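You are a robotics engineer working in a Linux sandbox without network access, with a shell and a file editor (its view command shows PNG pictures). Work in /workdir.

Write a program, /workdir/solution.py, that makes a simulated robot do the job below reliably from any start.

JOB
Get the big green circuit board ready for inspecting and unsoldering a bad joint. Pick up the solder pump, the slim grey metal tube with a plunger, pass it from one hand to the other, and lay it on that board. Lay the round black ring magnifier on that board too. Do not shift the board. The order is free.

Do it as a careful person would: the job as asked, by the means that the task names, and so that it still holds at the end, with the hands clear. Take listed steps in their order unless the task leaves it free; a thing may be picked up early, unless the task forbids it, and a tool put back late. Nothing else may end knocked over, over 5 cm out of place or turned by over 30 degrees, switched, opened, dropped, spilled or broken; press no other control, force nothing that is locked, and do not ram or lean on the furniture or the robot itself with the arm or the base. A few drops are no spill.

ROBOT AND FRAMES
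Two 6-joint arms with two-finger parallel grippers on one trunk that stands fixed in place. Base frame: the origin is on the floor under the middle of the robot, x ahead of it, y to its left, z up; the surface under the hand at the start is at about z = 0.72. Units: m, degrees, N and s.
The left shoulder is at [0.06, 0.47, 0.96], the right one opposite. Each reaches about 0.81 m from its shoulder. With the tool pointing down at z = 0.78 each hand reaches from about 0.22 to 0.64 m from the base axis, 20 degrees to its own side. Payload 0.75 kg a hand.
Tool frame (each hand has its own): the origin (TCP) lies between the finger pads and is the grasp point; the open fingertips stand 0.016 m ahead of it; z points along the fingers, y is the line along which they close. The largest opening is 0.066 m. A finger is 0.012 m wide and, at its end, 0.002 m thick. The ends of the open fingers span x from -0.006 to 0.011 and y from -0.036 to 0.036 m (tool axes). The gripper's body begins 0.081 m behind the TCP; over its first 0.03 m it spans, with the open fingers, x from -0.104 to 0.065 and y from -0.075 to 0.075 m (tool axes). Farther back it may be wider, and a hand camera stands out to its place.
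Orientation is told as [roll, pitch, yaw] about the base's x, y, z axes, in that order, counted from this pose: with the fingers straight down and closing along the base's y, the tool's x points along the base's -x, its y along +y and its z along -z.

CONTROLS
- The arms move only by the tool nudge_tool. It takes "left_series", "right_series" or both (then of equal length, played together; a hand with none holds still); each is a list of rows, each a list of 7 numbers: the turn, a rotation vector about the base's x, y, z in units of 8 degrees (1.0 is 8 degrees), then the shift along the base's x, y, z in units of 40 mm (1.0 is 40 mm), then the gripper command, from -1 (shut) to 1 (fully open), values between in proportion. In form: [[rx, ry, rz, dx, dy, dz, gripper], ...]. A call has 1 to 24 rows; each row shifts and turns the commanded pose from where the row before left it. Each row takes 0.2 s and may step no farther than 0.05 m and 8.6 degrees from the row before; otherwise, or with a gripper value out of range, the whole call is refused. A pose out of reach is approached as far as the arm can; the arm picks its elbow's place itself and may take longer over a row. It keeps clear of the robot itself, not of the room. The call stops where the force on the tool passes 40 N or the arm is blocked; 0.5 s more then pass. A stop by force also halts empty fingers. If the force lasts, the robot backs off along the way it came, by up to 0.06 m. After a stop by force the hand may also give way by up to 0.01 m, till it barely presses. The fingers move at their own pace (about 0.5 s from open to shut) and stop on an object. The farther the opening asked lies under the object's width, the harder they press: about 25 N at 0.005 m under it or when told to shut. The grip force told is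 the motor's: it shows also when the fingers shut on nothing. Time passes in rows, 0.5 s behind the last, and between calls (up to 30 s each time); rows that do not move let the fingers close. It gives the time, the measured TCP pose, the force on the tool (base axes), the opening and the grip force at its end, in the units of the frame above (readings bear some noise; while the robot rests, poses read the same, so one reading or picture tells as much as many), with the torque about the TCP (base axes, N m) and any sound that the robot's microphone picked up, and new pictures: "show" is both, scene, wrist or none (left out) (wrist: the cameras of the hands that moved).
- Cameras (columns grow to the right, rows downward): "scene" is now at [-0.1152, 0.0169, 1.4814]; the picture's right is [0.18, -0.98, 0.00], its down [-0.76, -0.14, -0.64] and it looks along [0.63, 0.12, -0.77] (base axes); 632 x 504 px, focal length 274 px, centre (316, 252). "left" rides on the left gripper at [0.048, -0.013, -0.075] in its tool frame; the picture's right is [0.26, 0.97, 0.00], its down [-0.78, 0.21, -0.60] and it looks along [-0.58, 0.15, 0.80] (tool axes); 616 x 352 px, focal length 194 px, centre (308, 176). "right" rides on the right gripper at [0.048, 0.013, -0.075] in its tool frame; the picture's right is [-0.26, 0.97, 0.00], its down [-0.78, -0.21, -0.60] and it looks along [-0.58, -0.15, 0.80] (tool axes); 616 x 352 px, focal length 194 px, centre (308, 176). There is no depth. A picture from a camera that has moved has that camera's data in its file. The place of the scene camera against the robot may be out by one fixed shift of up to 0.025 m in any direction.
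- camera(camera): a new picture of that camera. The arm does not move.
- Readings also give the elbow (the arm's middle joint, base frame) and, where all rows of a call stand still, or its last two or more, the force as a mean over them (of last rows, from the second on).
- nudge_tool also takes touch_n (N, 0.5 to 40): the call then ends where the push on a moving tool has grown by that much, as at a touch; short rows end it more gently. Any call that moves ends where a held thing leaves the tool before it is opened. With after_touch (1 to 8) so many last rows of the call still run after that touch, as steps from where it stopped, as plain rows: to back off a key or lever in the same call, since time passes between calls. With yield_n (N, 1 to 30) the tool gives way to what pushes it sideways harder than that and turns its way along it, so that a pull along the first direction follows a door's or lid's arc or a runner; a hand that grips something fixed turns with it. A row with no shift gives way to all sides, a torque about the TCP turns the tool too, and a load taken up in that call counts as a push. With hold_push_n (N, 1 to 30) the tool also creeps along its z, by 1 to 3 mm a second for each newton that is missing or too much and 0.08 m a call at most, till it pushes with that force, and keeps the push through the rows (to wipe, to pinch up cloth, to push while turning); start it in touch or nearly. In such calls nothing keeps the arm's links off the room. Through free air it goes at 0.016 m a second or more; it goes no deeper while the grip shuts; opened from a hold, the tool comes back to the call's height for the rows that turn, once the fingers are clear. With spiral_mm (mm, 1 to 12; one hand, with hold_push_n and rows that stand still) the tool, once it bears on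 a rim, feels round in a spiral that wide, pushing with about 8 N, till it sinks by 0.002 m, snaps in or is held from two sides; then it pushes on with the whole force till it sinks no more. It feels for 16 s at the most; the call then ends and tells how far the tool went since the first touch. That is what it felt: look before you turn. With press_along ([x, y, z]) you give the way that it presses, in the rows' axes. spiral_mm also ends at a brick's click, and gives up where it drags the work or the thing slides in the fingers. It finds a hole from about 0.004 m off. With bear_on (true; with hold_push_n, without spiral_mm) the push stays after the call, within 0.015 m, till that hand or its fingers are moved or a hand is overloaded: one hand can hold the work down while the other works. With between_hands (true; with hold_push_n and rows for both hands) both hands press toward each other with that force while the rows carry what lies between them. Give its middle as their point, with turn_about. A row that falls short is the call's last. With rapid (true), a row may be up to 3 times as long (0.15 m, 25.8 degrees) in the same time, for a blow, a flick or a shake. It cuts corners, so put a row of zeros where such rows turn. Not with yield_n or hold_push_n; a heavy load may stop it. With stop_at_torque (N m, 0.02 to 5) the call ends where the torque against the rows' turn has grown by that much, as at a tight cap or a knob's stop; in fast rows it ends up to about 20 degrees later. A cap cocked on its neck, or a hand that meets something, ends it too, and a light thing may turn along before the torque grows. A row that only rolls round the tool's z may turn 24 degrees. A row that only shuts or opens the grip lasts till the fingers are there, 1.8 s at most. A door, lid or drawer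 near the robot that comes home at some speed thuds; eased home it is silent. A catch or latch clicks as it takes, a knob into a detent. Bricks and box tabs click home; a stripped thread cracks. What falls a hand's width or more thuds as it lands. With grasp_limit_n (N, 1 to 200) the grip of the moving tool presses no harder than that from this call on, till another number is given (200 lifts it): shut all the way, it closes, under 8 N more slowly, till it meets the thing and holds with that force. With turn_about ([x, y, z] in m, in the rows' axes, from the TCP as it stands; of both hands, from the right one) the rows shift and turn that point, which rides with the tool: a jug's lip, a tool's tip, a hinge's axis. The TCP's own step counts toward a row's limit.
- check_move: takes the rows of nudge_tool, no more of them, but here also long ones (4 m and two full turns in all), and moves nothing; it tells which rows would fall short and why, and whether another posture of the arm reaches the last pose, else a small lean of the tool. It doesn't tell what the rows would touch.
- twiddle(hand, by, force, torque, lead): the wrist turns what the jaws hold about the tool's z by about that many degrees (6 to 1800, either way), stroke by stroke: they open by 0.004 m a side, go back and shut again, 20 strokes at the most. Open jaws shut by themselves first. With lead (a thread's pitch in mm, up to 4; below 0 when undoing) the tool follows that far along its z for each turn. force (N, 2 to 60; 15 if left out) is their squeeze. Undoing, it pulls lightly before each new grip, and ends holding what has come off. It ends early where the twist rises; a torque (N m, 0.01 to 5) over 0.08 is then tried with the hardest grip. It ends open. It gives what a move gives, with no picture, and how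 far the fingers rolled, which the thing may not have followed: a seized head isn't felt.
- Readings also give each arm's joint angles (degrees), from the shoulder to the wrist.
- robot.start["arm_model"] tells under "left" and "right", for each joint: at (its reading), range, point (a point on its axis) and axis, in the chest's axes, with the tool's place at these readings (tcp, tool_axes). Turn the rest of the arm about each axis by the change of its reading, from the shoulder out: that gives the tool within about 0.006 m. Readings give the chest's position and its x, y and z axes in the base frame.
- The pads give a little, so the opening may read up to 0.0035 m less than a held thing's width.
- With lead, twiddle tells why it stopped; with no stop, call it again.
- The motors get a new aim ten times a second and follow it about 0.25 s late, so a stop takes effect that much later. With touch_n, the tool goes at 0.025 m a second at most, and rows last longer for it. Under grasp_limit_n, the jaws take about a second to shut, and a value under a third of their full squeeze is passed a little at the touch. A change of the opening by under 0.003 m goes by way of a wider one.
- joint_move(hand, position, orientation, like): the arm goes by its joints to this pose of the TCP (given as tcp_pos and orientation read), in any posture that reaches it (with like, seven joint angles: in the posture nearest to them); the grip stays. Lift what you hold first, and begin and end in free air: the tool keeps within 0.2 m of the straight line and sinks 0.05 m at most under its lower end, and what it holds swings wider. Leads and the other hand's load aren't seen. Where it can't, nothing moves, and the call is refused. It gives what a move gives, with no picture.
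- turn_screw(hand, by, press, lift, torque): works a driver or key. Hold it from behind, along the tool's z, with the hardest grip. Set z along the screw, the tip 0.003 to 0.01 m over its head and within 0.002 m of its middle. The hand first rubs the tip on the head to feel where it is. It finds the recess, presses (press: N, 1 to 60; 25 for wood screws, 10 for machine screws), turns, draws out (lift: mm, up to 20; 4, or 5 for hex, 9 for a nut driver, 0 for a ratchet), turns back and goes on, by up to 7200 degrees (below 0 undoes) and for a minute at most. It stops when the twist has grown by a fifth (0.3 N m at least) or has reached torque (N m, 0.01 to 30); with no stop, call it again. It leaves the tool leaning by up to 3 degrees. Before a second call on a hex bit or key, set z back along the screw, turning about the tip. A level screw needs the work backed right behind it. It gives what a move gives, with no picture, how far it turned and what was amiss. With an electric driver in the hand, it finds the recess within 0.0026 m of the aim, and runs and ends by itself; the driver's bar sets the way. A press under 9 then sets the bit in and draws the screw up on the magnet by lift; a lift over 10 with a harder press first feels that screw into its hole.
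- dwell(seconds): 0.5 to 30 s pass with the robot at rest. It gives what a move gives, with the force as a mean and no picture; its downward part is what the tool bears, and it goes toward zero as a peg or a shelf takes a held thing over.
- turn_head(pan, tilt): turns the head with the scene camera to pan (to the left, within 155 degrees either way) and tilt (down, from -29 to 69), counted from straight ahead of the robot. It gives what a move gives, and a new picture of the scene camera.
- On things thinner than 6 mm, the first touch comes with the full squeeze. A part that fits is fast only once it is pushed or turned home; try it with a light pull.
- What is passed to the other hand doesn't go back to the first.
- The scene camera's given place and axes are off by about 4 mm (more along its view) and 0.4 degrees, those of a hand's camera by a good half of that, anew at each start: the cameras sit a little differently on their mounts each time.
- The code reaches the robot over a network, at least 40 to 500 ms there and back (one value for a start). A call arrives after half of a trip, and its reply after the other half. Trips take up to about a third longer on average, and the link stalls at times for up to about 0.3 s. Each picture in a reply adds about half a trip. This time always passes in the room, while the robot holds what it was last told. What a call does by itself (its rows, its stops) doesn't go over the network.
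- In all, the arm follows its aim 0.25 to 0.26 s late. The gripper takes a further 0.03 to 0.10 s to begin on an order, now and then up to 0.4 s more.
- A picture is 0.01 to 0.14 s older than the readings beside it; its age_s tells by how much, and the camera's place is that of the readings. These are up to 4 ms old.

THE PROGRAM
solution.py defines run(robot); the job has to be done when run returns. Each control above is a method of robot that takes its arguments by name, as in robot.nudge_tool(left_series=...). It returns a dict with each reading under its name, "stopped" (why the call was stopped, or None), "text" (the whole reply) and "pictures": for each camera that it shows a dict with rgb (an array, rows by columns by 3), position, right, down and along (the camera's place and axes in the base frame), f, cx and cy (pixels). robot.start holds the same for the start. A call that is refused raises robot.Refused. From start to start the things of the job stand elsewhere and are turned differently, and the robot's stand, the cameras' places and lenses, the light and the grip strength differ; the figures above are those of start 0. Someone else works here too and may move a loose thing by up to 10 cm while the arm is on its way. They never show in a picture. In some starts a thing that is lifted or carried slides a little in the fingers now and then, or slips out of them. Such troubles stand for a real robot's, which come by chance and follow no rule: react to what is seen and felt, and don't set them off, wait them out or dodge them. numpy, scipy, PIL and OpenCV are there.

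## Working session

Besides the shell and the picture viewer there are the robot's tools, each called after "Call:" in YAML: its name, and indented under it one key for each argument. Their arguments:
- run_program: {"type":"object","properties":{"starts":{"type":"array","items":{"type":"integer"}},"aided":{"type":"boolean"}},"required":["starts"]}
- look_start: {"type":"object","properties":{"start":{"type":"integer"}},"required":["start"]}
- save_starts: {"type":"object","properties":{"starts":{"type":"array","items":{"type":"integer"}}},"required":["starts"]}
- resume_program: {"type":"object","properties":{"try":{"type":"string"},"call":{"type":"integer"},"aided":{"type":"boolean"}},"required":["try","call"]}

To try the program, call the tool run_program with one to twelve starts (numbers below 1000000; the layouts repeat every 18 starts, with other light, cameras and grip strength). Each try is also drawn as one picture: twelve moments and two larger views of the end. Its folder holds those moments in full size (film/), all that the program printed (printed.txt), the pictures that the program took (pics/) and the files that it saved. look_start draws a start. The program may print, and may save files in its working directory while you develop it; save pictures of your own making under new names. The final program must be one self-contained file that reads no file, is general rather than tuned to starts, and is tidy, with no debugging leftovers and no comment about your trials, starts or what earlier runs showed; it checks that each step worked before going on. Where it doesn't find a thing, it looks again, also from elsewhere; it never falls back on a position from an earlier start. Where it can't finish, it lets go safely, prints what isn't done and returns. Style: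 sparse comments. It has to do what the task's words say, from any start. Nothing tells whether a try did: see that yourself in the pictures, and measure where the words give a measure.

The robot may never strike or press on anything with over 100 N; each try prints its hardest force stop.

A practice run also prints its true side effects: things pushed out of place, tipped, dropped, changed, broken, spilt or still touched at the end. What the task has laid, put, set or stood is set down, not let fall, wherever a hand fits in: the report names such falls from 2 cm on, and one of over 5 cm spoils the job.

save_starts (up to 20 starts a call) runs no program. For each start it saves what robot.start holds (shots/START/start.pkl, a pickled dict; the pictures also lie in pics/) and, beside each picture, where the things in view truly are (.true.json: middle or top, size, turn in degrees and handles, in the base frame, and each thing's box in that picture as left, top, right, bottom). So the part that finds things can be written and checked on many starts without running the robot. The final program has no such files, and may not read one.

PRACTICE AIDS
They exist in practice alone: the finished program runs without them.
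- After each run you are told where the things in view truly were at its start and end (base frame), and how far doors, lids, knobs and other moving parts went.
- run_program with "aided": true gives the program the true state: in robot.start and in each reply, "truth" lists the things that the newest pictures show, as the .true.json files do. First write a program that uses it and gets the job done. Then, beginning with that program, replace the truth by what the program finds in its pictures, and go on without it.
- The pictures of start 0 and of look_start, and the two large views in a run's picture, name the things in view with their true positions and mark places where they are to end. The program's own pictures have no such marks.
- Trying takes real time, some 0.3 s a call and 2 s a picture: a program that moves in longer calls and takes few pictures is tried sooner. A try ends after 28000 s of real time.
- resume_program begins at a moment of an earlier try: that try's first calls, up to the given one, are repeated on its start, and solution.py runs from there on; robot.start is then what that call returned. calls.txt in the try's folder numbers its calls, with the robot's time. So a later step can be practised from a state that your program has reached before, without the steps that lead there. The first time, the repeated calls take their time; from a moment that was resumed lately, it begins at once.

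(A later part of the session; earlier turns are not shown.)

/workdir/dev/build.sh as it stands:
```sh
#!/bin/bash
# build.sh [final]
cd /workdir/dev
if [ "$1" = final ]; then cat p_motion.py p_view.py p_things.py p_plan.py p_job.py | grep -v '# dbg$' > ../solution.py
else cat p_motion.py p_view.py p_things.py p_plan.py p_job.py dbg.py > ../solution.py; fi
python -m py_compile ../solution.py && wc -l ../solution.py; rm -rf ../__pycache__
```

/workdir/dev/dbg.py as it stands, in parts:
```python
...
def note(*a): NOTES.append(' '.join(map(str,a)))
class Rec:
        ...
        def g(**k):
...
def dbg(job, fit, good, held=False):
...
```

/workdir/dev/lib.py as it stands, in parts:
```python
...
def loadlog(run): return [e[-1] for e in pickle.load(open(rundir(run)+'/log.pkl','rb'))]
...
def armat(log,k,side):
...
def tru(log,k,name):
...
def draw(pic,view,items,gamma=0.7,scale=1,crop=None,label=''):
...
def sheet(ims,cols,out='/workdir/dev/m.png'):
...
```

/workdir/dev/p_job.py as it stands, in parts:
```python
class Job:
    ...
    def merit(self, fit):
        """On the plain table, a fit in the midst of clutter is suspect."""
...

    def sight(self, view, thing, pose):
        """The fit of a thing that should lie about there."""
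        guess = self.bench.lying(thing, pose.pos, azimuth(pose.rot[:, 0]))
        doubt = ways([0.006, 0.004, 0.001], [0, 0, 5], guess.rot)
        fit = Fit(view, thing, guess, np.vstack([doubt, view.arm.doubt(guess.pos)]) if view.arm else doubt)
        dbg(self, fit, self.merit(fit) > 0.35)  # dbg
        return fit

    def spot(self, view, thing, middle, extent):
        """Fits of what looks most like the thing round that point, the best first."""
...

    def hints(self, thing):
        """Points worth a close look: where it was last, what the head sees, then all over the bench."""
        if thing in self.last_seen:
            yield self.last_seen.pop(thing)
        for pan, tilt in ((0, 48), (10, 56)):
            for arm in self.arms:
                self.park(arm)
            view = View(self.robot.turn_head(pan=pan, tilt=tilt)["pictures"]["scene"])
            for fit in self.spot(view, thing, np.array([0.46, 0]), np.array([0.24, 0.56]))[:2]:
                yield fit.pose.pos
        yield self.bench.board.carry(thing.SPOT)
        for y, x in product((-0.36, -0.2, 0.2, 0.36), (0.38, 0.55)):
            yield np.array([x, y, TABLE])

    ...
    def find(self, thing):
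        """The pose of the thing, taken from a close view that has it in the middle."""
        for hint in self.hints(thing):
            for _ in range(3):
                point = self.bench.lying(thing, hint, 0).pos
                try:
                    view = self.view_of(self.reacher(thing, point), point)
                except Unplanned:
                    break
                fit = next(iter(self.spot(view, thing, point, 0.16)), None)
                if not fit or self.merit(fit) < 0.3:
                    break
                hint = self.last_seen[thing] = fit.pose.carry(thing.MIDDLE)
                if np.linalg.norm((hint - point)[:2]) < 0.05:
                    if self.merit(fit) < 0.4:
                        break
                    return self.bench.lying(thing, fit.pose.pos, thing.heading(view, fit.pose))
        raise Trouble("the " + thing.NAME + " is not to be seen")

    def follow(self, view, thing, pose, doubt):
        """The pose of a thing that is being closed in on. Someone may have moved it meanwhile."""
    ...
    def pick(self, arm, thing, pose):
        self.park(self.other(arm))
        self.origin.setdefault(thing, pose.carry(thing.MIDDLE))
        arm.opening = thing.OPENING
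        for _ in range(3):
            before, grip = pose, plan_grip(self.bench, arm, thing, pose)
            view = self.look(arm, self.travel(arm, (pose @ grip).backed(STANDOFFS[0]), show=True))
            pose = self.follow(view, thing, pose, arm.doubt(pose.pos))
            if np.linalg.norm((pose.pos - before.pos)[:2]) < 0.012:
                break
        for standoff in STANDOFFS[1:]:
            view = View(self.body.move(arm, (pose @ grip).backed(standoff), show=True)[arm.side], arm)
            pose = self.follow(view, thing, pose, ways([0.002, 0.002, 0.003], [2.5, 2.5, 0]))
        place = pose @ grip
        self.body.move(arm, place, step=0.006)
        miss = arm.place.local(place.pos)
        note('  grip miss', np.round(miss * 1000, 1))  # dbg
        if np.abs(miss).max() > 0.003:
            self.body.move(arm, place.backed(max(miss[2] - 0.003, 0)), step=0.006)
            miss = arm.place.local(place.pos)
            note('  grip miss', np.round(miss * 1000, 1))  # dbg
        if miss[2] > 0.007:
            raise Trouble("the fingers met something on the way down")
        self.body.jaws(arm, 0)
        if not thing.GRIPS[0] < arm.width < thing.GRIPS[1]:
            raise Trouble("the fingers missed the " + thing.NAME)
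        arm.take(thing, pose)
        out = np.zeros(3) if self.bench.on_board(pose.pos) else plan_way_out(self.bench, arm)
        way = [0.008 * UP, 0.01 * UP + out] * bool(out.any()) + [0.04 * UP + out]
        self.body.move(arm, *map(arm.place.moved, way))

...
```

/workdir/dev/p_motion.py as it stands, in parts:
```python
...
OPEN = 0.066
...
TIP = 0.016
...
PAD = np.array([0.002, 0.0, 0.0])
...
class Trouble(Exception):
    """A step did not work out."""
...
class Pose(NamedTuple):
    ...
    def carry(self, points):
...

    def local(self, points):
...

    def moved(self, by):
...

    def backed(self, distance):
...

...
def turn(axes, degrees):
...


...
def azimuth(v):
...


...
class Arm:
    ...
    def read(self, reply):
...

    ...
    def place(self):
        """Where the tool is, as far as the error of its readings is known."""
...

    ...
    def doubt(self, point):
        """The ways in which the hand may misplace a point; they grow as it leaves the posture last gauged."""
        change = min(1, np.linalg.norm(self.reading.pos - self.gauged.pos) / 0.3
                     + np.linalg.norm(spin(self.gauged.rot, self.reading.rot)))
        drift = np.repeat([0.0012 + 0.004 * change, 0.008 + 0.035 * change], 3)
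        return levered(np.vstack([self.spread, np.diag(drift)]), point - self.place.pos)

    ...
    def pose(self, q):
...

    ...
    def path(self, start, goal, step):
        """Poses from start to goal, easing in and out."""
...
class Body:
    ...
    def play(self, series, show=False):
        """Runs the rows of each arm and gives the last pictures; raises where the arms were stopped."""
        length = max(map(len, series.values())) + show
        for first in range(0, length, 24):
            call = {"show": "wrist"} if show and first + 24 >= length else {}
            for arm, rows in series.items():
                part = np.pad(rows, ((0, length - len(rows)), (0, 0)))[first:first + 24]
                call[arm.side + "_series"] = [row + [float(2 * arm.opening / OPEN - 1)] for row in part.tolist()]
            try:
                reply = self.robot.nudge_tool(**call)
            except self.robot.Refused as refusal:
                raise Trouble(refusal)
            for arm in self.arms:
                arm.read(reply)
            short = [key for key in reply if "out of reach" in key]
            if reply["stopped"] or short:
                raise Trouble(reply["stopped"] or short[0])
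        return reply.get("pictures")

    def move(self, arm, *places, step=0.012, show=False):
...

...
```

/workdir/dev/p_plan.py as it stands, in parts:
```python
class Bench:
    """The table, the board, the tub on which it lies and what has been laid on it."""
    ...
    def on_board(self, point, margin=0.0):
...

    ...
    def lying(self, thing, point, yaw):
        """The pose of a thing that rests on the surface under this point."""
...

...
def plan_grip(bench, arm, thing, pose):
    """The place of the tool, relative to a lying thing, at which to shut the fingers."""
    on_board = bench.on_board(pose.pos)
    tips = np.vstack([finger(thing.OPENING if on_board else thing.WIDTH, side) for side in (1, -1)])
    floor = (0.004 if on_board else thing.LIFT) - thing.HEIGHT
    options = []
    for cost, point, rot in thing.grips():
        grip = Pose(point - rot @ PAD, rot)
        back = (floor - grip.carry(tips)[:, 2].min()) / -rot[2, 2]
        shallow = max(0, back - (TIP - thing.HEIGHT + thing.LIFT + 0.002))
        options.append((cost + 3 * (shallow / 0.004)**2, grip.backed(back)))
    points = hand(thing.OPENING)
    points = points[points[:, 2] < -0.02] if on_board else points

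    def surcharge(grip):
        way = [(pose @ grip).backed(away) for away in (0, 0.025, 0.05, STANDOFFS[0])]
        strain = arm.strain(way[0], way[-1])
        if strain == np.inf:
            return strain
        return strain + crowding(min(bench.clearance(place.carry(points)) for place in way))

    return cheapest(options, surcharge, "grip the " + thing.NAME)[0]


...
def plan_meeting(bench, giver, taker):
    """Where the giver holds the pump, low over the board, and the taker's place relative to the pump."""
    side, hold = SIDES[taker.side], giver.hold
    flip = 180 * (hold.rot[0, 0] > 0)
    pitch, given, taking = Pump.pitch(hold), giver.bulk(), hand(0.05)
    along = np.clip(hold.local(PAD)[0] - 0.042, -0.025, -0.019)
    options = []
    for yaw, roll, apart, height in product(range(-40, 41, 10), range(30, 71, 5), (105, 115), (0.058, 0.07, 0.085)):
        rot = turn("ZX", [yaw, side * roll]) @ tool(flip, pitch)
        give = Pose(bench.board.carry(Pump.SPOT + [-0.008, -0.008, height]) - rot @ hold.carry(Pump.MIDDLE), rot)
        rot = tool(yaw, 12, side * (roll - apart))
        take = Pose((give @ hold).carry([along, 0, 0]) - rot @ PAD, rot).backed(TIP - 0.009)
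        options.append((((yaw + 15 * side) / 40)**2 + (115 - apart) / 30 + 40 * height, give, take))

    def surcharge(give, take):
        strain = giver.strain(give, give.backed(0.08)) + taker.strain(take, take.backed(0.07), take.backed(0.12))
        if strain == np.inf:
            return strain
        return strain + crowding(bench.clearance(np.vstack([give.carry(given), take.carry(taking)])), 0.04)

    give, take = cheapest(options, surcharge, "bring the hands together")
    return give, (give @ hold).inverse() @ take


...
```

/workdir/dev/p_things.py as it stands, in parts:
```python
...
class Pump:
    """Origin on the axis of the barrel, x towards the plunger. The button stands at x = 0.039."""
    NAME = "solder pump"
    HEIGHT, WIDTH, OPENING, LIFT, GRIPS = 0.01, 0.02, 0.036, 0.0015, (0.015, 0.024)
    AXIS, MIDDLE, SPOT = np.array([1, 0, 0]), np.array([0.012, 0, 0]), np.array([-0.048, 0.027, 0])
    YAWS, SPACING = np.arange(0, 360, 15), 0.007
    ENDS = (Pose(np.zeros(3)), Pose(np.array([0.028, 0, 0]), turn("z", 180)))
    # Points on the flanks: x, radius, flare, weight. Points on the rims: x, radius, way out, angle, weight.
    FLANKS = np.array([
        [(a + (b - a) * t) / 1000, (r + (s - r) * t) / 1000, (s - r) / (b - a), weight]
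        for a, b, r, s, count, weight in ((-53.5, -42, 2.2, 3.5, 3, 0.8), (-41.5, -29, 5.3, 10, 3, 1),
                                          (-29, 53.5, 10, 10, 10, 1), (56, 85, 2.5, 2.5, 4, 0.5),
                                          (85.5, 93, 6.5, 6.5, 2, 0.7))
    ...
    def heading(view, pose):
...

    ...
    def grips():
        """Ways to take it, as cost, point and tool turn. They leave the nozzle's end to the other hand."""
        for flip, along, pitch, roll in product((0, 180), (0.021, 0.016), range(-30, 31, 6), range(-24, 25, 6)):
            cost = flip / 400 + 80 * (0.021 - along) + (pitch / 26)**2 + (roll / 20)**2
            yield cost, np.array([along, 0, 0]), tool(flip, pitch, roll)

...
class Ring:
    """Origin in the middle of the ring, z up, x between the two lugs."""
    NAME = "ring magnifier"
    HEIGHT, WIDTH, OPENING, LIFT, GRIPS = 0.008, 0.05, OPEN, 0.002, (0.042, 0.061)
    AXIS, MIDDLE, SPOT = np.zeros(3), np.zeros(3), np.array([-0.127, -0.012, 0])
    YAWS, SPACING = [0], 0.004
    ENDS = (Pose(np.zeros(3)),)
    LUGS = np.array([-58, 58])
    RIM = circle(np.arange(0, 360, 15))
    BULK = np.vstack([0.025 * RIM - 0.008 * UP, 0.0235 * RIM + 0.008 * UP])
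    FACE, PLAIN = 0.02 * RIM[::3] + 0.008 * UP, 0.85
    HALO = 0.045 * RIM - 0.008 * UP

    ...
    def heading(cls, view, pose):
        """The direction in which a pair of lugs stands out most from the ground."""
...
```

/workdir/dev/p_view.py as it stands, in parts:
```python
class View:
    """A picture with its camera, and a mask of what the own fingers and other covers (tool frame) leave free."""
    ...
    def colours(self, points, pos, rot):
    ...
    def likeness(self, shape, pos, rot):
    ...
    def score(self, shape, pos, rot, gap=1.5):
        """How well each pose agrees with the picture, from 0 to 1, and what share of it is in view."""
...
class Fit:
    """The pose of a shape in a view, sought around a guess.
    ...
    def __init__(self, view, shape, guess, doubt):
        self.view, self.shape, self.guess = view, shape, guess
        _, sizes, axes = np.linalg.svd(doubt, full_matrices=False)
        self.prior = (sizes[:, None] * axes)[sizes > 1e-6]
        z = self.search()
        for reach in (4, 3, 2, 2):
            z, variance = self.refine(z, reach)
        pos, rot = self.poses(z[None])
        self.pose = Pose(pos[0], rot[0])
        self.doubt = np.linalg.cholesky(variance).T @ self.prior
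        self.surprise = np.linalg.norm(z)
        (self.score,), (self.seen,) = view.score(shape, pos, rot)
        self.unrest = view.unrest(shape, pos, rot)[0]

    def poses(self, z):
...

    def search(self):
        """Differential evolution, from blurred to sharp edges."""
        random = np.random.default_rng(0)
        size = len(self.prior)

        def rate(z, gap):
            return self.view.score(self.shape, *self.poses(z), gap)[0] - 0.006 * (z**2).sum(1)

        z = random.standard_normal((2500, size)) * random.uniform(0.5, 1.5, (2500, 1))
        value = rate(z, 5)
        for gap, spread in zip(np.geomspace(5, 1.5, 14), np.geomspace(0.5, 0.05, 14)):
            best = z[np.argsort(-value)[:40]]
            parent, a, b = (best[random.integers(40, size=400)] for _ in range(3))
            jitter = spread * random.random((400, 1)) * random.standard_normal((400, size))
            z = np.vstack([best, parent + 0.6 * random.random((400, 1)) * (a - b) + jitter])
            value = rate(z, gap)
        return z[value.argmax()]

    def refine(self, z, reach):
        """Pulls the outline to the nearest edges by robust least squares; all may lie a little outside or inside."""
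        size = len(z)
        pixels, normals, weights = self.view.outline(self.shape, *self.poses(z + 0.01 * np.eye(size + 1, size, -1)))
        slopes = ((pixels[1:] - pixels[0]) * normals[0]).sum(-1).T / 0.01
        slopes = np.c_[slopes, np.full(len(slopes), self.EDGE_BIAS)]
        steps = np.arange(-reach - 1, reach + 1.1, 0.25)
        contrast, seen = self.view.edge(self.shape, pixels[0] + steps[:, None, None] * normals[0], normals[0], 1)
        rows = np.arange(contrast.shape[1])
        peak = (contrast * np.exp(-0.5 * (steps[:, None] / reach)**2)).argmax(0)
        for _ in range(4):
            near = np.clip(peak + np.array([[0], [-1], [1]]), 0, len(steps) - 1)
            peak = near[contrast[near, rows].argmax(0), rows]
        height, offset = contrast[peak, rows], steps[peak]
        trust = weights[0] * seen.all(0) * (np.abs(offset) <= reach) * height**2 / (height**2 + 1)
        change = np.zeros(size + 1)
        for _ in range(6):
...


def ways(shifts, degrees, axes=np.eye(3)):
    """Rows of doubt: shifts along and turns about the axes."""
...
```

View /workdir/dev/m.png

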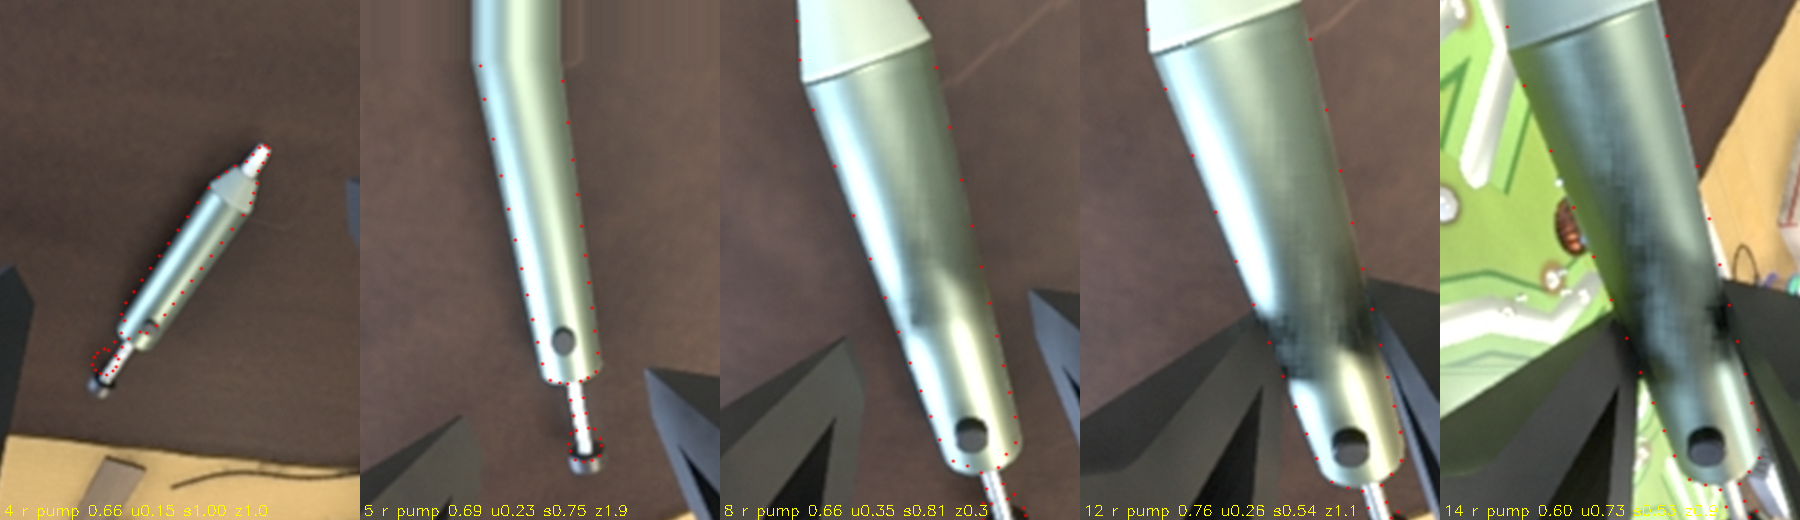

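```bash
cd /workdir/dev; python - <<'EOF'
s=open('p_things.py').read()
s=s.replace('''    HEIGHT, WIDTH, OPENING, LIFT, GRIPS = 0.01, 0.02, 0.036, 0.0015, (0.015, 0.024)
''','''    HEIGHT, WIDTH, OPENING, GRIPS = 0.01, 0.02, 0.036, (0.015, 0.024)
    DEPTH, FLOOR = 0.0085, -0.0015
''')
s=s.replace('''    HEIGHT, WIDTH, OPENING, LIFT, GRIPS = 0.008, 0.05, OPEN, 0.002, (0.042, 0.061)
''','''    HEIGHT, WIDTH, OPENING, GRIPS = 0.008, 0.05, OPEN, (0.042, 0.061)
    DEPTH, FLOOR = 0.005, 0.0015
''')
s=s.replace("(pitch / 26)**2 + (roll / 20)**2","(pitch / 26)**2 + (roll / 17)**2")
open('p_things.py','w').write(s)
s=open('p_plan.py').read()
s=s.replace('''    floor = (0.004 if on_board else thing.LIFT) - thing.HEIGHT
''','''    floor = (0.004 if on_board else thing.FLOOR) - thing.HEIGHT
''')
s=s.replace('''        grip = Pose(point - rot @ PAD, rot)
        back = (floor - grip.carry(tips)[:, 2].min()) / -rot[2, 2]
        shallow = max(0, back - (TIP - thing.HEIGHT + thing.LIFT + 0.002))
        options.append((cost + 3 * (shallow / 0.004)**2, grip.backed(back)))
''','''        grip = Pose(point - rot @ PAD, rot).backed(TIP - thing.DEPTH)
        shallow = max(0, (floor - grip.carry(tips)[:, 2].min()) / -rot[2, 2])
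        options.append((cost + 3 * (shallow / 0.004)**2, grip.backed(shallow)))
''')
s=s.replace(".backed(TIP - 0.009)",".backed(TIP - Pump.DEPTH)")
open('p_plan.py','w').write(s)
s=open('p_motion.py').read()
s=s.replace('''            if reply["stopped"] or short:
                raise''','''            if reply["stopped"] or short:
                for arm in series:
                    arm.lead = np.zeros(6)
                raise''')
s=s.replace("0.008 + 0.035 * change","0.008 + 0.042 * change")
open('p_motion.py','w').write(s)
s=open('p_job.py').read()
s=s.replace('''        self.body.move(arm, place, step=0.006)
        miss = arm.place.local(place.pos)
        note('  grip miss', np.round(miss * 1000, 1))  # dbg
        if np.abs(miss).max() > 0.003:
            self.body.move(arm, place.backed(max(miss[2] - 0.003, 0)), step=0.006)
            miss = arm.place.local(place.pos)
            note('  grip miss', np.round(miss * 1000, 1))  # dbg
        if miss[2] > 0.007:
            raise Trouble("the fingers met something on the way down")
''','''        self.body.move(arm, place.backed(0.004), step=0.006)
        short = arm.place.local(place.pos)[2]
        note('  grip miss', np.round(arm.place.local(place.pos) * 1000, 1))  # dbg
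        if short > 0.01:
            raise Trouble("the fingers met something on the way down")
        arm.opening = thing.WIDTH + 0.008
        self.body.move(arm, place.backed(max(short - 0.006, 0)), step=0.003)
        note('  grip miss', np.round(arm.place.local(place.pos) * 1000, 1), self.robot.log[-1][2][arm.side + '_ft_force'])  # dbg
''')
s=s.replace('''        """The fit of a thing that should lie about there."""
        guess = self.bench.lying(thing, pose.pos, azimuth(pose.rot[:, 0]))
        doubt = ways([0.006, 0.004, 0.001], [0, 0, 5], guess.rot)
        fit = Fit(view, thing, guess, np.vstack([doubt, view.arm.doubt(guess.pos)]) if view.arm else doubt)
''','''        """The fit of a thing that seems to lie about there; a hand's camera may be nearer, farther or askew."""
        guess = self.bench.lying(thing, pose.pos, azimuth(pose.rot[:, 0]))
        loose = float(bool(view.arm))
        nearer = np.r_[0.04 * loose * (view.camera.pos - guess.pos), 0, 0, 0]
        fit = Fit(view, thing, guess, np.vstack([nearer, ways([0.007, 0.004, 0], [3 * loose, 3 * loose, 5], guess.rot)]))
''')
s=s.replace('''            for fit in self.spot(view, thing, np.array([0.46, 0]), np.array([0.24, 0.56]))[:2]:
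                yield fit.pose.pos
''','''            fits = self.spot(view, thing, np.array([0.46, 0]), np.array([0.24, 0.56]))
            fits.sort(key=lambda fit: 0.4 * np.linalg.norm(fit.pose.pos - self.bench.board.pos) - self.merit(fit))
            yield from (fit.pose.carry(thing.MIDDLE) for fit in fits[:2])
''')
s=s.replace("pose = self.follow(view, thing, pose, arm.doubt(pose.pos))","pose = self.follow(view, thing, pose, 1.3 * arm.doubt(pose.pos))")
open('p_job.py','w').write(s)
EOF
python t.py | cut -c1-50 | head -12; grep -v plan ../runs/010_start40/dbg.txt | grep -B14 -A12 SETB;  grep -v plan ../runs/010_start42/dbg.txt | grep -B8 -A3 SETB
```

```text
824
0 (  -0 p -0 r  0) c118 sl16 out 0 meet( -20 p 12 
1 (  -0 p-12 r 24) c12 sl16 out 15 meet( -20 p 12 
2 (  -0 p -0 r -6) c34 sl12 out 0 meet( -20 p 12 r
3 (  -0 p -0 r  0) c156 sl28 out 0 meet( -20 p 12 
4 (  -0 p 24 r  0) c20 sl19 out 75 meet( -30 p 12 
5 (  -0 p -6 r -6) c182 sl15 out 0 meet( -20 p 12 
6 (  -0 p -0 r 12) c23 sl19 out 0 meet( -20 p 12 r
7 (  -0 p -6 r  6) c134 sl18 out 0 meet( -20 p 12 
8 (  -0 p -0 r -6) c125 sl11 out 0 meet( -20 p 12 
9 (  -0 p -6 r  0) c23 sl15 out 0 meet( -20 p 12 r
10 (  -0 p  6 r 24) c16 sl14 out 15 meet( -10 p 12
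  gap 3.0
35 l boar 0.64 u0.60 s0.78 z0.6 bias [-6.  21.3  3.8] skew [-2.4  3.6 -0.9]
35 l pump 0.65 u0.52 s1.00 z0.3 at [444.   2. 814.] yaw -50 d [-0.7 -1.  -0. ]
37 s magn 0.82 u0.08 s1.00 z0.6 at [542. 170. 728.] yaw 0 d [ 1.6 -1.9  0. ]
37 s magn 0.61 u0.18 s1.00 z0.2 at [628. 551. 728.] yaw 0 d [-0.4 -0.9 -0.1]
37 s magn 0.73 u0.41 s1.00 z0.5 at [ 255. -252.  728.] yaw 0 d [3.  0.5 0. ]
37 s magn 0.59 u0.33 s1.00 z0.3 at [490. -48. 809.] yaw -0 d [-1.9 -0.  -0. ]
38 l boar 0.46 u0.64 s0.10 z0.5 bias [-6.3 20.2  5.1] skew [-3.4  3.6 -1.1]
38 l magn 0.85 u0.09 s1.00 z0.9 at [538. 173. 731.] yaw 0 d [-1.2 -0.9  2.8]
38 l magn 0.52 u0.44 s0.69 z0.4 BAD at [607.  44. 727.] yaw -0 d [-0.1 -2.4 -0.6]
38 l magn 0.48 u0.60 s0.76 z0.4 BAD at [634.  16. 727.] yaw -0 d [-0.9  1.6 -0.7]
39 l boar 0.12 u0.78 s0.47 z0.7 BAD bias [-6.3 20.2  5.1] skew [-3.4  3.6 -1.1]
39 l magn 0.73 u0.09 s1.00 z1.0 at [531. 175. 728.] yaw 153 d [-7.3  2.   0.1]
40 l magn 0.01 u0.23 s1.00 z0.4 BAD at [532. 174. 729.] yaw 153 d [ 1.3 -1.2  0.7]
## SETBACK 40 the ring magnifier is no longer where it was
42 l boar 0.49 u0.64 s0.10 z0.4 bias [-6.8 20.9  5.2] skew [-3.3  3.6 -1. ]
42 l magn 0.79 u0.11 s1.00 z1.6 at [472. 175. 734.] yaw -0 d [-1.  -0.1  5.8]
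42 l magn 0.53 u0.45 s0.62 z0.5 BAD at [608.  47. 728.] yaw 0 d [ 0.2  2.4 -0. ]
42 l magn 0.17 u0.36 s0.60 z0.6 BAD at [449. 208. 729.] yaw -0 d [3.7 1.  0.8]
43 l boar 0.54 u0.64 s0.20 z0.5 bias [-7.7 19.9  4.8] skew [-3.2  3.5 -0.4]
43 l magn 0.84 u0.09 s1.00 z0.9 at [471. 173. 731.] yaw -0 d [1.  0.1 3.2]
43 l magn 0.48 u0.43 s1.00 z0.2 BAD at [617.  46. 728.] yaw 0 d [ 0.8 -0.7  0.3]
43 l magn 0.20 u0.16 s1.00 z0.1 BAD at [526. 114. 728.] yaw 0 d [ 0.1 -0.1  0.2]
44 l boar 0.23 u0.65 s0.73 z1.2 BAD bias [-7.7 19.9  4.8] skew [-3.2  3.5 -0.4]
44 l magn 0.76 u0.09 s1.00 z1.0 at [466. 178. 728.] yaw 141 d [-5.1  4.3 -0. ]
45 l magn 0.71 u0.16 s1.00 z0.8 at [468. 177. 729.] yaw 141 d [ 1.7 -0.8  0.9]
46 l magn 0.65 u0.23 s1.00 z0.7 at [468. 177. 729.] yaw 141 d [ 0.6 -0.2 -0.3]
34 s magn 0.61 u0.29 s1.00 z1.0 at [234. 260. 728.] yaw 0 d [-2.4 -3.6 -0.1]
34 s magn 0.33 u0.43 s1.00 z1.1 BAD at [382. -58. 812.] yaw -0 d [5.5 2.4 0.2]
35 l magn 0.81 u0.09 s1.00 z0.2 at [459. 157. 729.] yaw -0 d [ 0.7 -0.9  0.8]
35 l magn 0.65 u0.55 s0.68 z2.5 BAD at [548. -19. 752.] yaw -0 d [  7.6 -16.6  23.9]
35 l magn 0.48 u0.42 s0.60 z2.9 BAD at [501.  37. 747.] yaw 1 d [ 15.8 -16.9  19. ]
36 l boar 0.12 u0.66 s0.69 z0.5 BAD bias [-12.9  14.4   2.9] skew [1.  1.2 0.8]
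36 l magn 0.74 u0.11 s1.00 z0.2 at [459. 157. 729.] yaw -15 d [ 0.6 -0.4  0.9]
37 l magn 0.11 u0.25 s1.00 z1.6 BAD at [458. 162. 727.] yaw -15 d [-1.4  5.5 -1.5]
## SETBACK 37 the ring magnifier is no longer where it was
39 l magn 0.79 u0.08 s1.00 z0.4 at [461. 220. 730.] yaw -0 d [ 0.2 -1.3  1.8]
39 l magn 0.68 u0.61 s0.64 z2.1 BAD at [550. -18. 747.] yaw -0 d [  6.  -15.   19.4]
39 l magn 0.79 u0.08 s1.00 z4.5 at [461. 220. 730.] yaw 0 d [11.9 39.3  2.1]
```

```bash
cd /workdir/dev; cat > st.py <<'EOF'
# spot test on wrist look views
from lib import *
class R: pass
thing={'pump':Pump,'ring':Ring}[sys.argv[1]]; ims=[]
for run in sorted(glob.glob('/workdir/runs/'+sys.argv[2])):
    name=os.path.basename(run)
    if not os.path.exists(run+'/log.pkl'): continue
    log=loadlog(name); b=tru(log,0,'green circuit board')
    if not b: continue
    r=R(); r.start=log[0]; r.log=[0]; r.fits=[]; job=Job(r); job.bench=Bench(Pose(np.r_[b['centre'][:2],0.801],turn('ZYX',[-16,1,2.5]))); n=0
    for k,rep in enumerate(log):
        for side,pic in (rep.get('pictures') or {}).items():
            t=tru(log,k,thing.NAME)
            if side=='scene' or not t or t['centre'][2]>0.732 or n>=2: continue
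            arm=armat(log,k,side); view=View(pic,arm); pose=job.bench.lying(thing,np.array(t['centre']),t['yaw']+(180 if thing is Pump else 158))
            d=np.linalg.norm(pose.pos-view.camera.pos)
            if not 0.19<d<0.3 or view.score(thing,pose.pos[None],pose.rot[None])[1][0]<0.9: continue
            n+=1; r.fits.clear(); t0=time.time(); fits=job.spot(view,thing,pose.pos,0.16); f=fits[0]
            mer=lambda g:g['score']-(0.15 if job.bench.on_board(g['pose'][0]) else .7*g['unrest'])-(g['seen']<.4)
            near=[g for g in r.fits if np.linalg.norm(g['pose'][0]-f.pose.pos)<0.06]; far=[mer(g) for g in r.fits if np.linalg.norm(g['pose'][0]-f.pose.pos)>=0.06]
            fl=[mer(g) for g in near if g['pose'][1][:,0]@f.pose.rot[:,0]<0]
            dy=(thing.heading(view,f.pose)-azimuth(pose.rot[:,0])+180)%360-180
            print(name,k,'best %.2f/%.2f'%(f.score,job.merit(f)),'flip %.2f'%max(fl,default=0),'other %.2f'%max(far,default=0),'err',np.round((f.pose.pos-pose.pos)*1000),'dyaw %.0f'%dy,'t %.1f'%(time.time()-t0),flush=True)
            ims.append(draw(pic,view,[(thing,f.pose,(255,0,0))],scale=2,crop=(f.pose.carry(thing.MIDDLE),260),label='%s %d %.2f'%(name[-2:],k,f.score)))
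sheet(ims[:42],7)
EOF
time python st.py pump '0[01][7890]_*'
```

```text
007_start18 3 best 0.60/0.50 flip 0.43 other 0.14 err [-5. -8. -8.] dyaw -6 t 1.4
007_start19 3 best 0.78/0.64 flip 0.45 other 0.21 err [-7.  4.  2.] dyaw -1 t 1.5
007_start20 3 best 0.73/0.64 flip 0.48 other 0.00 err [ 3.  3. -1.] dyaw -2 t 1.0
007_start21 3 best 0.72/0.63 flip 0.46 other 0.00 err [3. 3. 3.] dyaw -3 t 1.0
007_start22 3 best 0.77/0.62 flip 0.41 other 0.18 err [-4.  7.  6.] dyaw -4 t 1.5
007_start24 3 best 0.75/0.62 flip 0.41 other 0.24 err [ 4.  5. -0.] dyaw -3 t 1.5
007_start26 3 best 0.72/0.64 flip 0.47 other -0.04 err [-6.  6.  5.] dyaw -6 t 1.0
008_start36 4 best 0.72/0.62 flip 0.49 other 0.01 err [-3. -9.  5.] dyaw -3 t 1.0
009_start37 4 best 0.74/0.61 flip 0.45 other 0.35 err [-3.  3.  6.] dyaw -2 t 1.5
009_start38 4 best 0.72/0.63 flip 0.45 other 0.00 err [4. 2. 1.] dyaw -2 t 1.1
009_start39 4 best 0.76/0.67 flip 0.48 other 0.00 err [-0.  4.  6.] dyaw -3 t 1.0
009_start39 14 best 0.76/0.66 flip 0.48 other 0.00 err [0. 3. 5.] dyaw -4 t 1.0
009_start40 4 best 0.73/0.61 flip 0.38 other 0.20 err [-6.  4.  3.] dyaw -3 t 1.4
009_start42 4 best 0.76/0.61 flip 0.40 other 0.32 err [ 4.  9. -1.] dyaw -3 t 1.4
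009_start42 12 best 0.76/0.62 flip 0.41 other 0.28 err [3. 8. 0.] dyaw -3 t 1.3
010_start36 4 best 0.73/0.62 flip 0.44 other 0.24 err [ -1. -10.   6.] dyaw -3 t 1.4
010_start37 16 best 0.77/0.62 flip 0.42 other 0.30 err [-2.  2.  2.] dyaw -1 t 1.4
010_start39 4 best 0.83/0.77 flip 0.51 other 0.21 err [0. 2. 4.] dyaw -4 t 1.0
010_start40 4 best 0.69/0.53 flip 0.40 other 0.23 err [-6.  2.  4.] dyaw -4 t 1.5
010_start42 4 best 0.76/0.61 flip 0.41 other 0.14 err [5. 6. 2.] dyaw -3 t 1.4
real	0m27.167s
user	0m27.021s
sys	0m0.537s
```

View /workdir/dev/m.png

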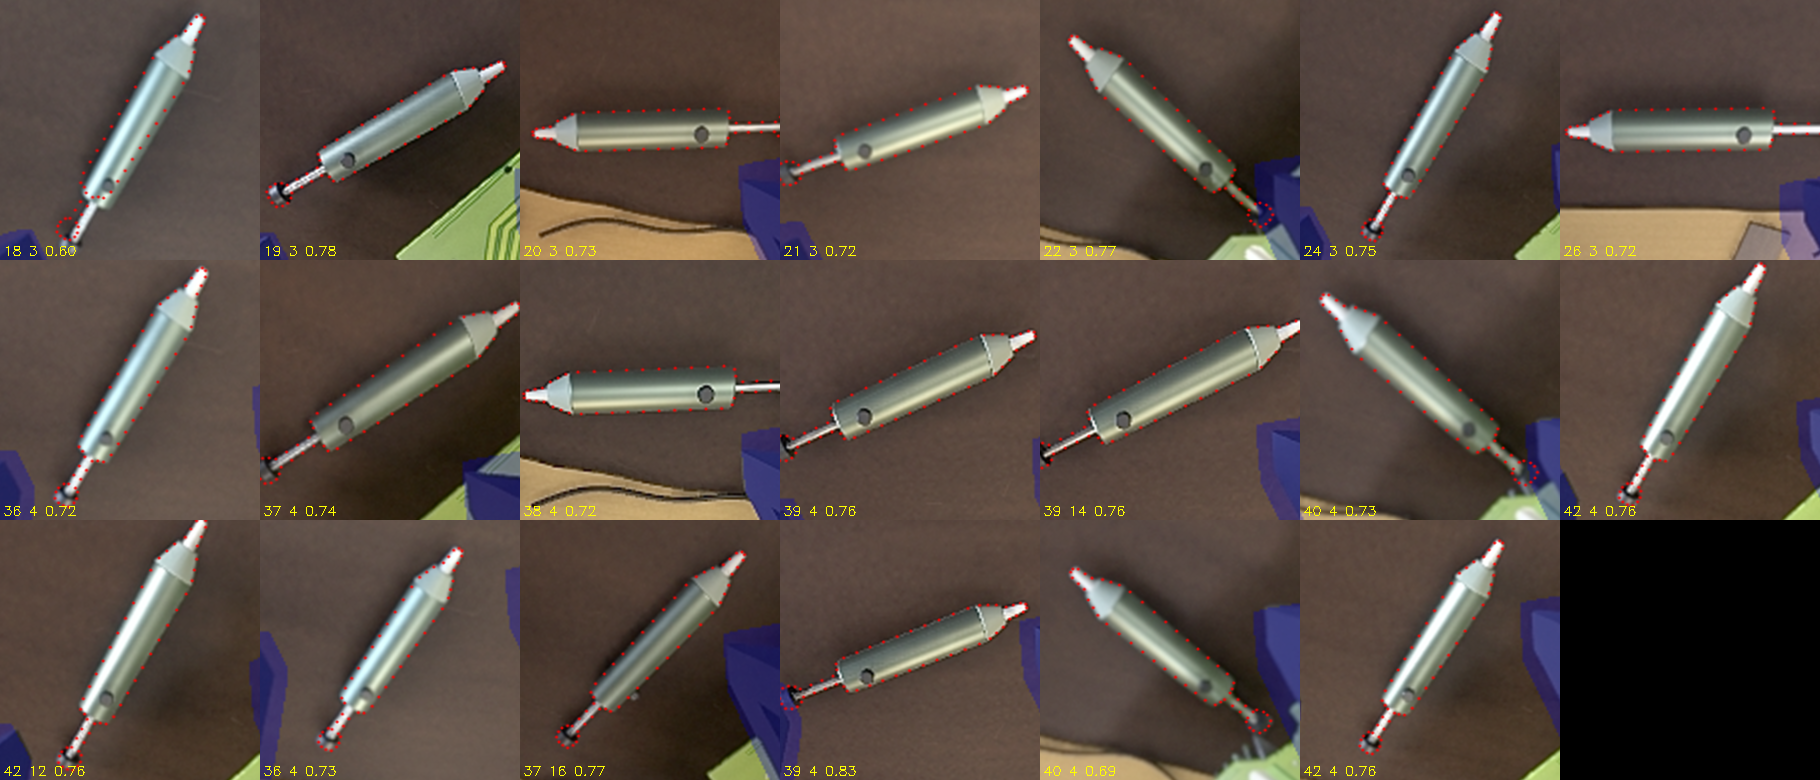

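```bash
cd /workdir/dev; cat > u.py <<'EOF'
from lib import *
log=loadlog('007_start18'); k=3; arm=armat(log,k,'right'); pic=log[k]['pictures']['right']; view=View(pic,arm)
t=tru(log,k,'solder pump'); pose=Pose(np.array(t['centre']),turn('z',t['yaw']+180)); ims=[]
for d in ([0,0,0],[-3,-9,0],[0,-9,5],[0,-12,8],[4,-12,8]):
    g=pose.moved(np.array(d)/1000)@Pose(np.zeros(3),turn('z',-3))
    f=Fit(view,Pump,g,np.vstack([np.r_[0.04*(view.camera.pos-g.pos),0,0,0],ways([.007,.004,0],[3,3,5],g.rot)]))
    print(f.score,f.surprise,view.likeness(Pump,f.pose.pos[None],f.pose.rot[None]),(f.pose.pos-pose.pos)*1000,[round(view.score(Pump,f.pose.pos[None],f.pose.rot[None],g)[0][0],2) for g in (5,3,2,1.5)])
    print(np.round(view.colours(Pump.FACE,f.pose.pos[None],f.pose.rot[None])[0,:,:3]).astype(int).tolist())
    ims.append(draw(pic,view,[(Pump,f.pose,(255,0,0))],scale=3,crop=(f.pose.carry(Pump.MIDDLE),420)))
sheet(ims,5)
EOF
python u.py
```

```text
0.6832050312014305 1.8536836090885043 [1.] [-4.015  -6.5665  2.3307] [np.float64(0.73), np.float64(0.74), np.float64(0.71), np.float64(0.68)]
[[161, 27, 4], [135, 27, 10], [133, 28, 9], [138, 29, 9], [141, 28, 10], [144, 30, 11], [142, 28, 11], [75, 12, -3]]
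0.5927675357778728 1.328099898458548 [1.] [-5.5153 -7.8466 -7.5703] [np.float64(0.8), np.float64(0.74), np.float64(0.66), np.float64(0.59)]
[[159, 28, 2], [122, 29, 6], [123, 31, 2], [132, 34, -2], [148, 38, -6], [170, 41, -5], [195, 41, -6], [212, 40, -5]]
0.681453658168767 0.7751865301422582 [1.] [-4.0088 -6.637   2.8654] [np.float64(0.73), np.float64(0.74), np.float64(0.71), np.float64(0.68)]
[[161, 27, 3], [135, 27, 10], [133, 28, 9], [138, 29, 9], [141, 28, 10], [145, 30, 11], [143, 28, 11], [76, 12, -2]]
0.6850448785983226 1.2912974827547252 [1.] [-4.2264 -6.7413  3.6152] [np.float64(0.73), np.float64(0.74), np.float64(0.71), np.float64(0.69)]
[[161, 27, 3], [133, 28, 10], [132, 28, 9], [136, 29, 9], [138, 28, 10], [142, 30, 11], [139, 28, 11], [77, 13, -2]]
0.6856270570795621 1.6314226191839059 [1.] [-4.064  -6.7687  3.3923] [np.float64(0.73), np.float64(0.74), np.float64(0.71), np.float64(0.69)]
[[161, 27, 3], [134, 27, 10], [133, 28, 9], [136, 29, 9], [139, 28, 10], [143, 30, 11], [139, 28, 11], [77, 13, -2]]
```

```bash
cd /workdir/dev; python - <<'EOF'
s=open('p_view.py').read()
i=s.index('    def search(self):'); j=s.index('    def refine(')
s=s[:i]+'''    def search(self, middle, width, blur):
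        """Differential evolution round a middle, from blurred to sharp edges."""
        random = np.random.default_rng(0)
        size = len(middle)

        def rate(z, gap):
            return self.view.score(self.shape, *self.poses(z), gap)[0] - 0.006 * (z**2).sum(1)

        z = middle + width * random.standard_normal((2000, size)) * random.uniform(0.5, 1.5, (2000, 1))
        value = rate(z, blur)
        for gap, spread in zip(np.geomspace(blur, 1.5, 12), width * np.geomspace(0.5, 0.05, 12)):
            best = z[np.argsort(-value)[:40]]
            parent, a, b = (best[random.integers(40, size=300)] for _ in range(3))
            jitter = spread * random.random((300, 1)) * random.standard_normal((300, size))
            z = np.vstack([best, parent + 0.6 * random.random((300, 1)) * (a - b) + jitter])
            value = rate(z, gap)
        z = np.vstack([middle, z[value.argmax()]])
        return z[rate(z, 1.5).argmax()]

'''+s[j:]
s=s.replace('''        z = self.search()
''','''        z = self.search(np.zeros(len(self.prior)), 1, 5)
        z = self.search(z, 0.6, 2)
''')
open('p_view.py','w').write(s)
EOF
python u.py | grep -v '^\[\['; python st.py ring '0[01][7890]_*'
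```

```text
0.6858786918663795 1.872531129332722 [1.] [-4.0686 -6.6192  2.2587] [np.float64(0.73), np.float64(0.74), np.float64(0.72), np.float64(0.69)]
0.6554925129885267 0.9426814718954077 [1.] [-4.356  -6.0298 -5.2745] [np.float64(0.74), np.float64(0.71), np.float64(0.69), np.float64(0.66)]
0.6843712701814586 0.7809628946492307 [1.] [-4.0894 -6.6544  2.8839] [np.float64(0.73), np.float64(0.74), np.float64(0.71), np.float64(0.68)]
0.6844423784692346 1.3039723051173844 [1.] [-4.1373 -6.6964  3.5413] [np.float64(0.73), np.float64(0.74), np.float64(0.71), np.float64(0.68)]
0.6837781599883682 1.6298490929337879 [1.] [-4.1445 -6.7519  3.5657] [np.float64(0.73), np.float64(0.74), np.float64(0.71), np.float64(0.68)]
007_start18 3 best 0.85/0.80 flip 0.00 other 0.08 err [-3. -8.  7.] dyaw 2 t 0.5
007_start19 3 best 0.79/0.74 flip 0.00 other 0.00 err [-6. -0.  3.] dyaw -4 t 0.1
007_start20 3 best 0.79/0.74 flip 0.00 other 0.09 err [0. 0. 7.] dyaw 0 t 0.4
007_start21 3 best 0.79/0.73 flip 0.00 other 0.31 err [1. 7. 5.] dyaw 0 t 0.4
007_start22 3 best 0.83/0.77 flip 0.00 other 0.25 err [5. 8. 0.] dyaw 0 t 0.5
007_start23 3 best 0.81/0.75 flip 0.00 other 0.16 err [ -3. -17.   6.] dyaw 7 t 0.4
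007_start24 3 best 0.80/0.74 flip 0.00 other 0.13 err [-1.  1.  8.] dyaw -3 t 0.4
007_start25 3 best 0.76/0.70 flip 0.00 other 0.20 err [-1.  4.  4.] dyaw -4 t 0.4
007_start26 3 best 0.80/0.75 flip 0.00 other 0.00 err [-9. -6.  4.] dyaw 3 t 0.1
008_start36 75 best 0.82/0.77 flip 0.00 other 0.32 err [-3. -8.  4.] dyaw 5 t 0.5
008_start36 82 best 0.80/0.75 flip 0.00 other 0.26 err [-2. -8.  5.] dyaw 3 t 0.5
009_start37 59 best 0.79/0.73 flip 0.00 other 0.00 err [-6. -2.  5.] dyaw -1 t 0.1
009_start38 34 best 0.78/0.73 flip 0.00 other 0.00 err [-1. -1.  5.] dyaw 0 t 0.1
009_start39 45 best 0.79/0.73 flip 0.00 other 0.13 err [-1.  6.  3.] dyaw 0 t 0.4
009_start40 30 best 0.84/0.73 flip 0.00 other 0.26 err [ 0.  1. 14.] dyaw 6 t 0.5
009_start40 31 best 0.83/0.68 flip 0.00 other 0.07 err [-1. -4. 12.] dyaw 120 t 0.5
009_start41 40 best 0.80/0.75 flip 0.00 other 0.25 err [ -1. -16.  10.] dyaw 4 t 0.4
009_start42 55 best 0.77/0.71 flip 0.00 other 0.13 err [ 0. -2.  1.] dyaw -3 t 0.4
010_start36 35 best 0.84/0.79 flip 0.00 other 0.32 err [-1. -6.  2.] dyaw 5 t 0.5
010_start40 28 best 0.84/0.72 flip 0.00 other 0.21 err [-1.  1. 14.] dyaw 6 t 0.5
010_start40 29 best 0.84/0.71 flip 0.00 other 0.25 err [-1. -2. 12.] dyaw 3 t 0.5
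010_start42 35 best 0.81/0.74 flip 0.00 other 0.00 err [-0. -3. -0.] dyaw -3 t 0.4
010_start42 39 best 0.81/0.75 flip 0.00 other -0.01 err [ 1. -4. -0.] dyaw -4 t 0.4
```

View /workdir/dev/m.png

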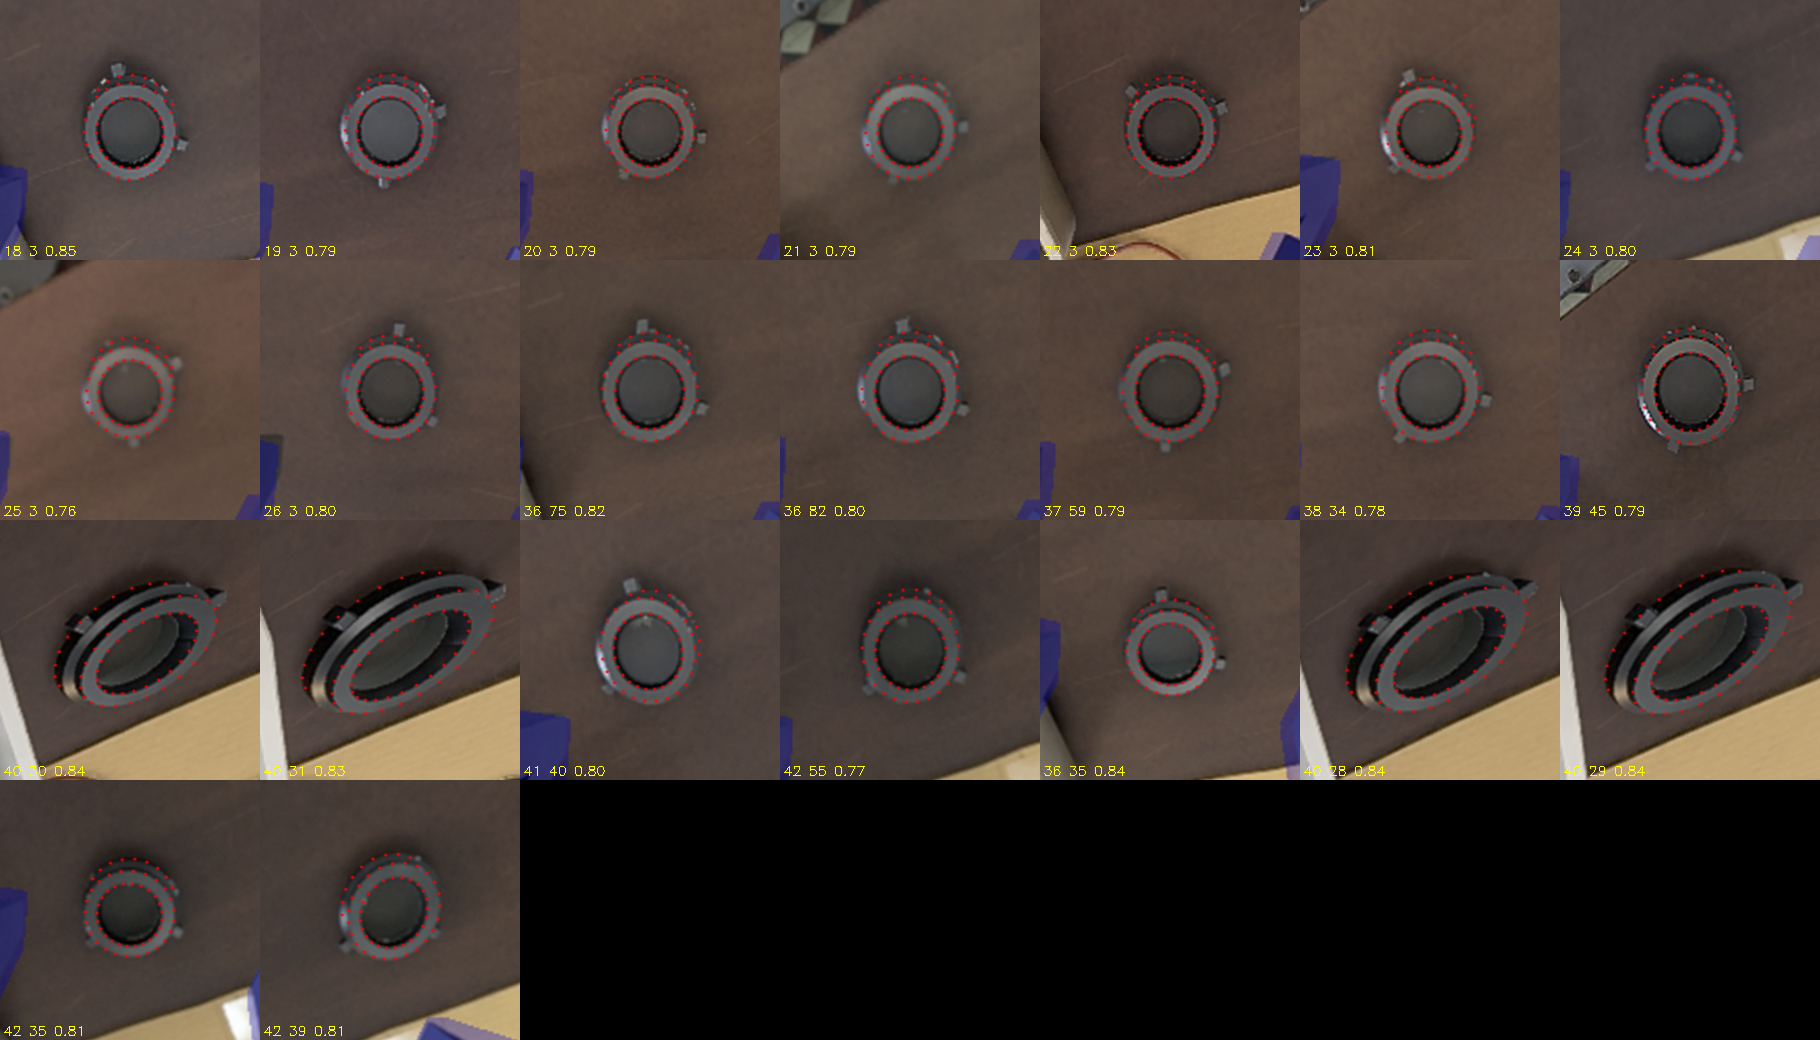

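```bash
cd /workdir/dev; python - <<'EOF'
s=open('p_things.py').read()
s=s.replace("    DEPTH, FLOOR = 0.0085, -0.0015\n","    DEPTH, FLOOR, SURE = 0.0085, -0.0015, 0.42\n").replace("    DEPTH, FLOOR = 0.005, 0.0015\n","    DEPTH, FLOOR, SURE = 0.005, 0.0015, 0.52\n")
open('p_things.py','w').write(s)
s=open('p_job.py').read()
s=s.replace("if not fit or self.merit(fit) < 0.3:","if not fit or self.merit(fit) < 0.8 * thing.SURE:").replace("if self.merit(fit) < 0.4:","if self.merit(fit) < thing.SURE:")
s=s.replace('''                hint = self.last_seen[thing] = fit.pose.carry(thing.MIDDLE)
''','''                hint = fit.pose.carry(thing.MIDDLE)
''').replace('''                    return self.bench.lying(thing, fit.pose.pos, thing.heading''','''                    self.last_seen[thing] = hint
                    return self.bench.lying(thing, fit.pose.pos, thing.heading''')
s=s.replace("dbg(self, fit, self.merit(fit) > 0.35)","dbg(self, fit, self.merit(fit) > thing.SURE)")
open('p_job.py','w').write(s)
EOF
./build.sh
```

```text
1192 ../solution.py
```

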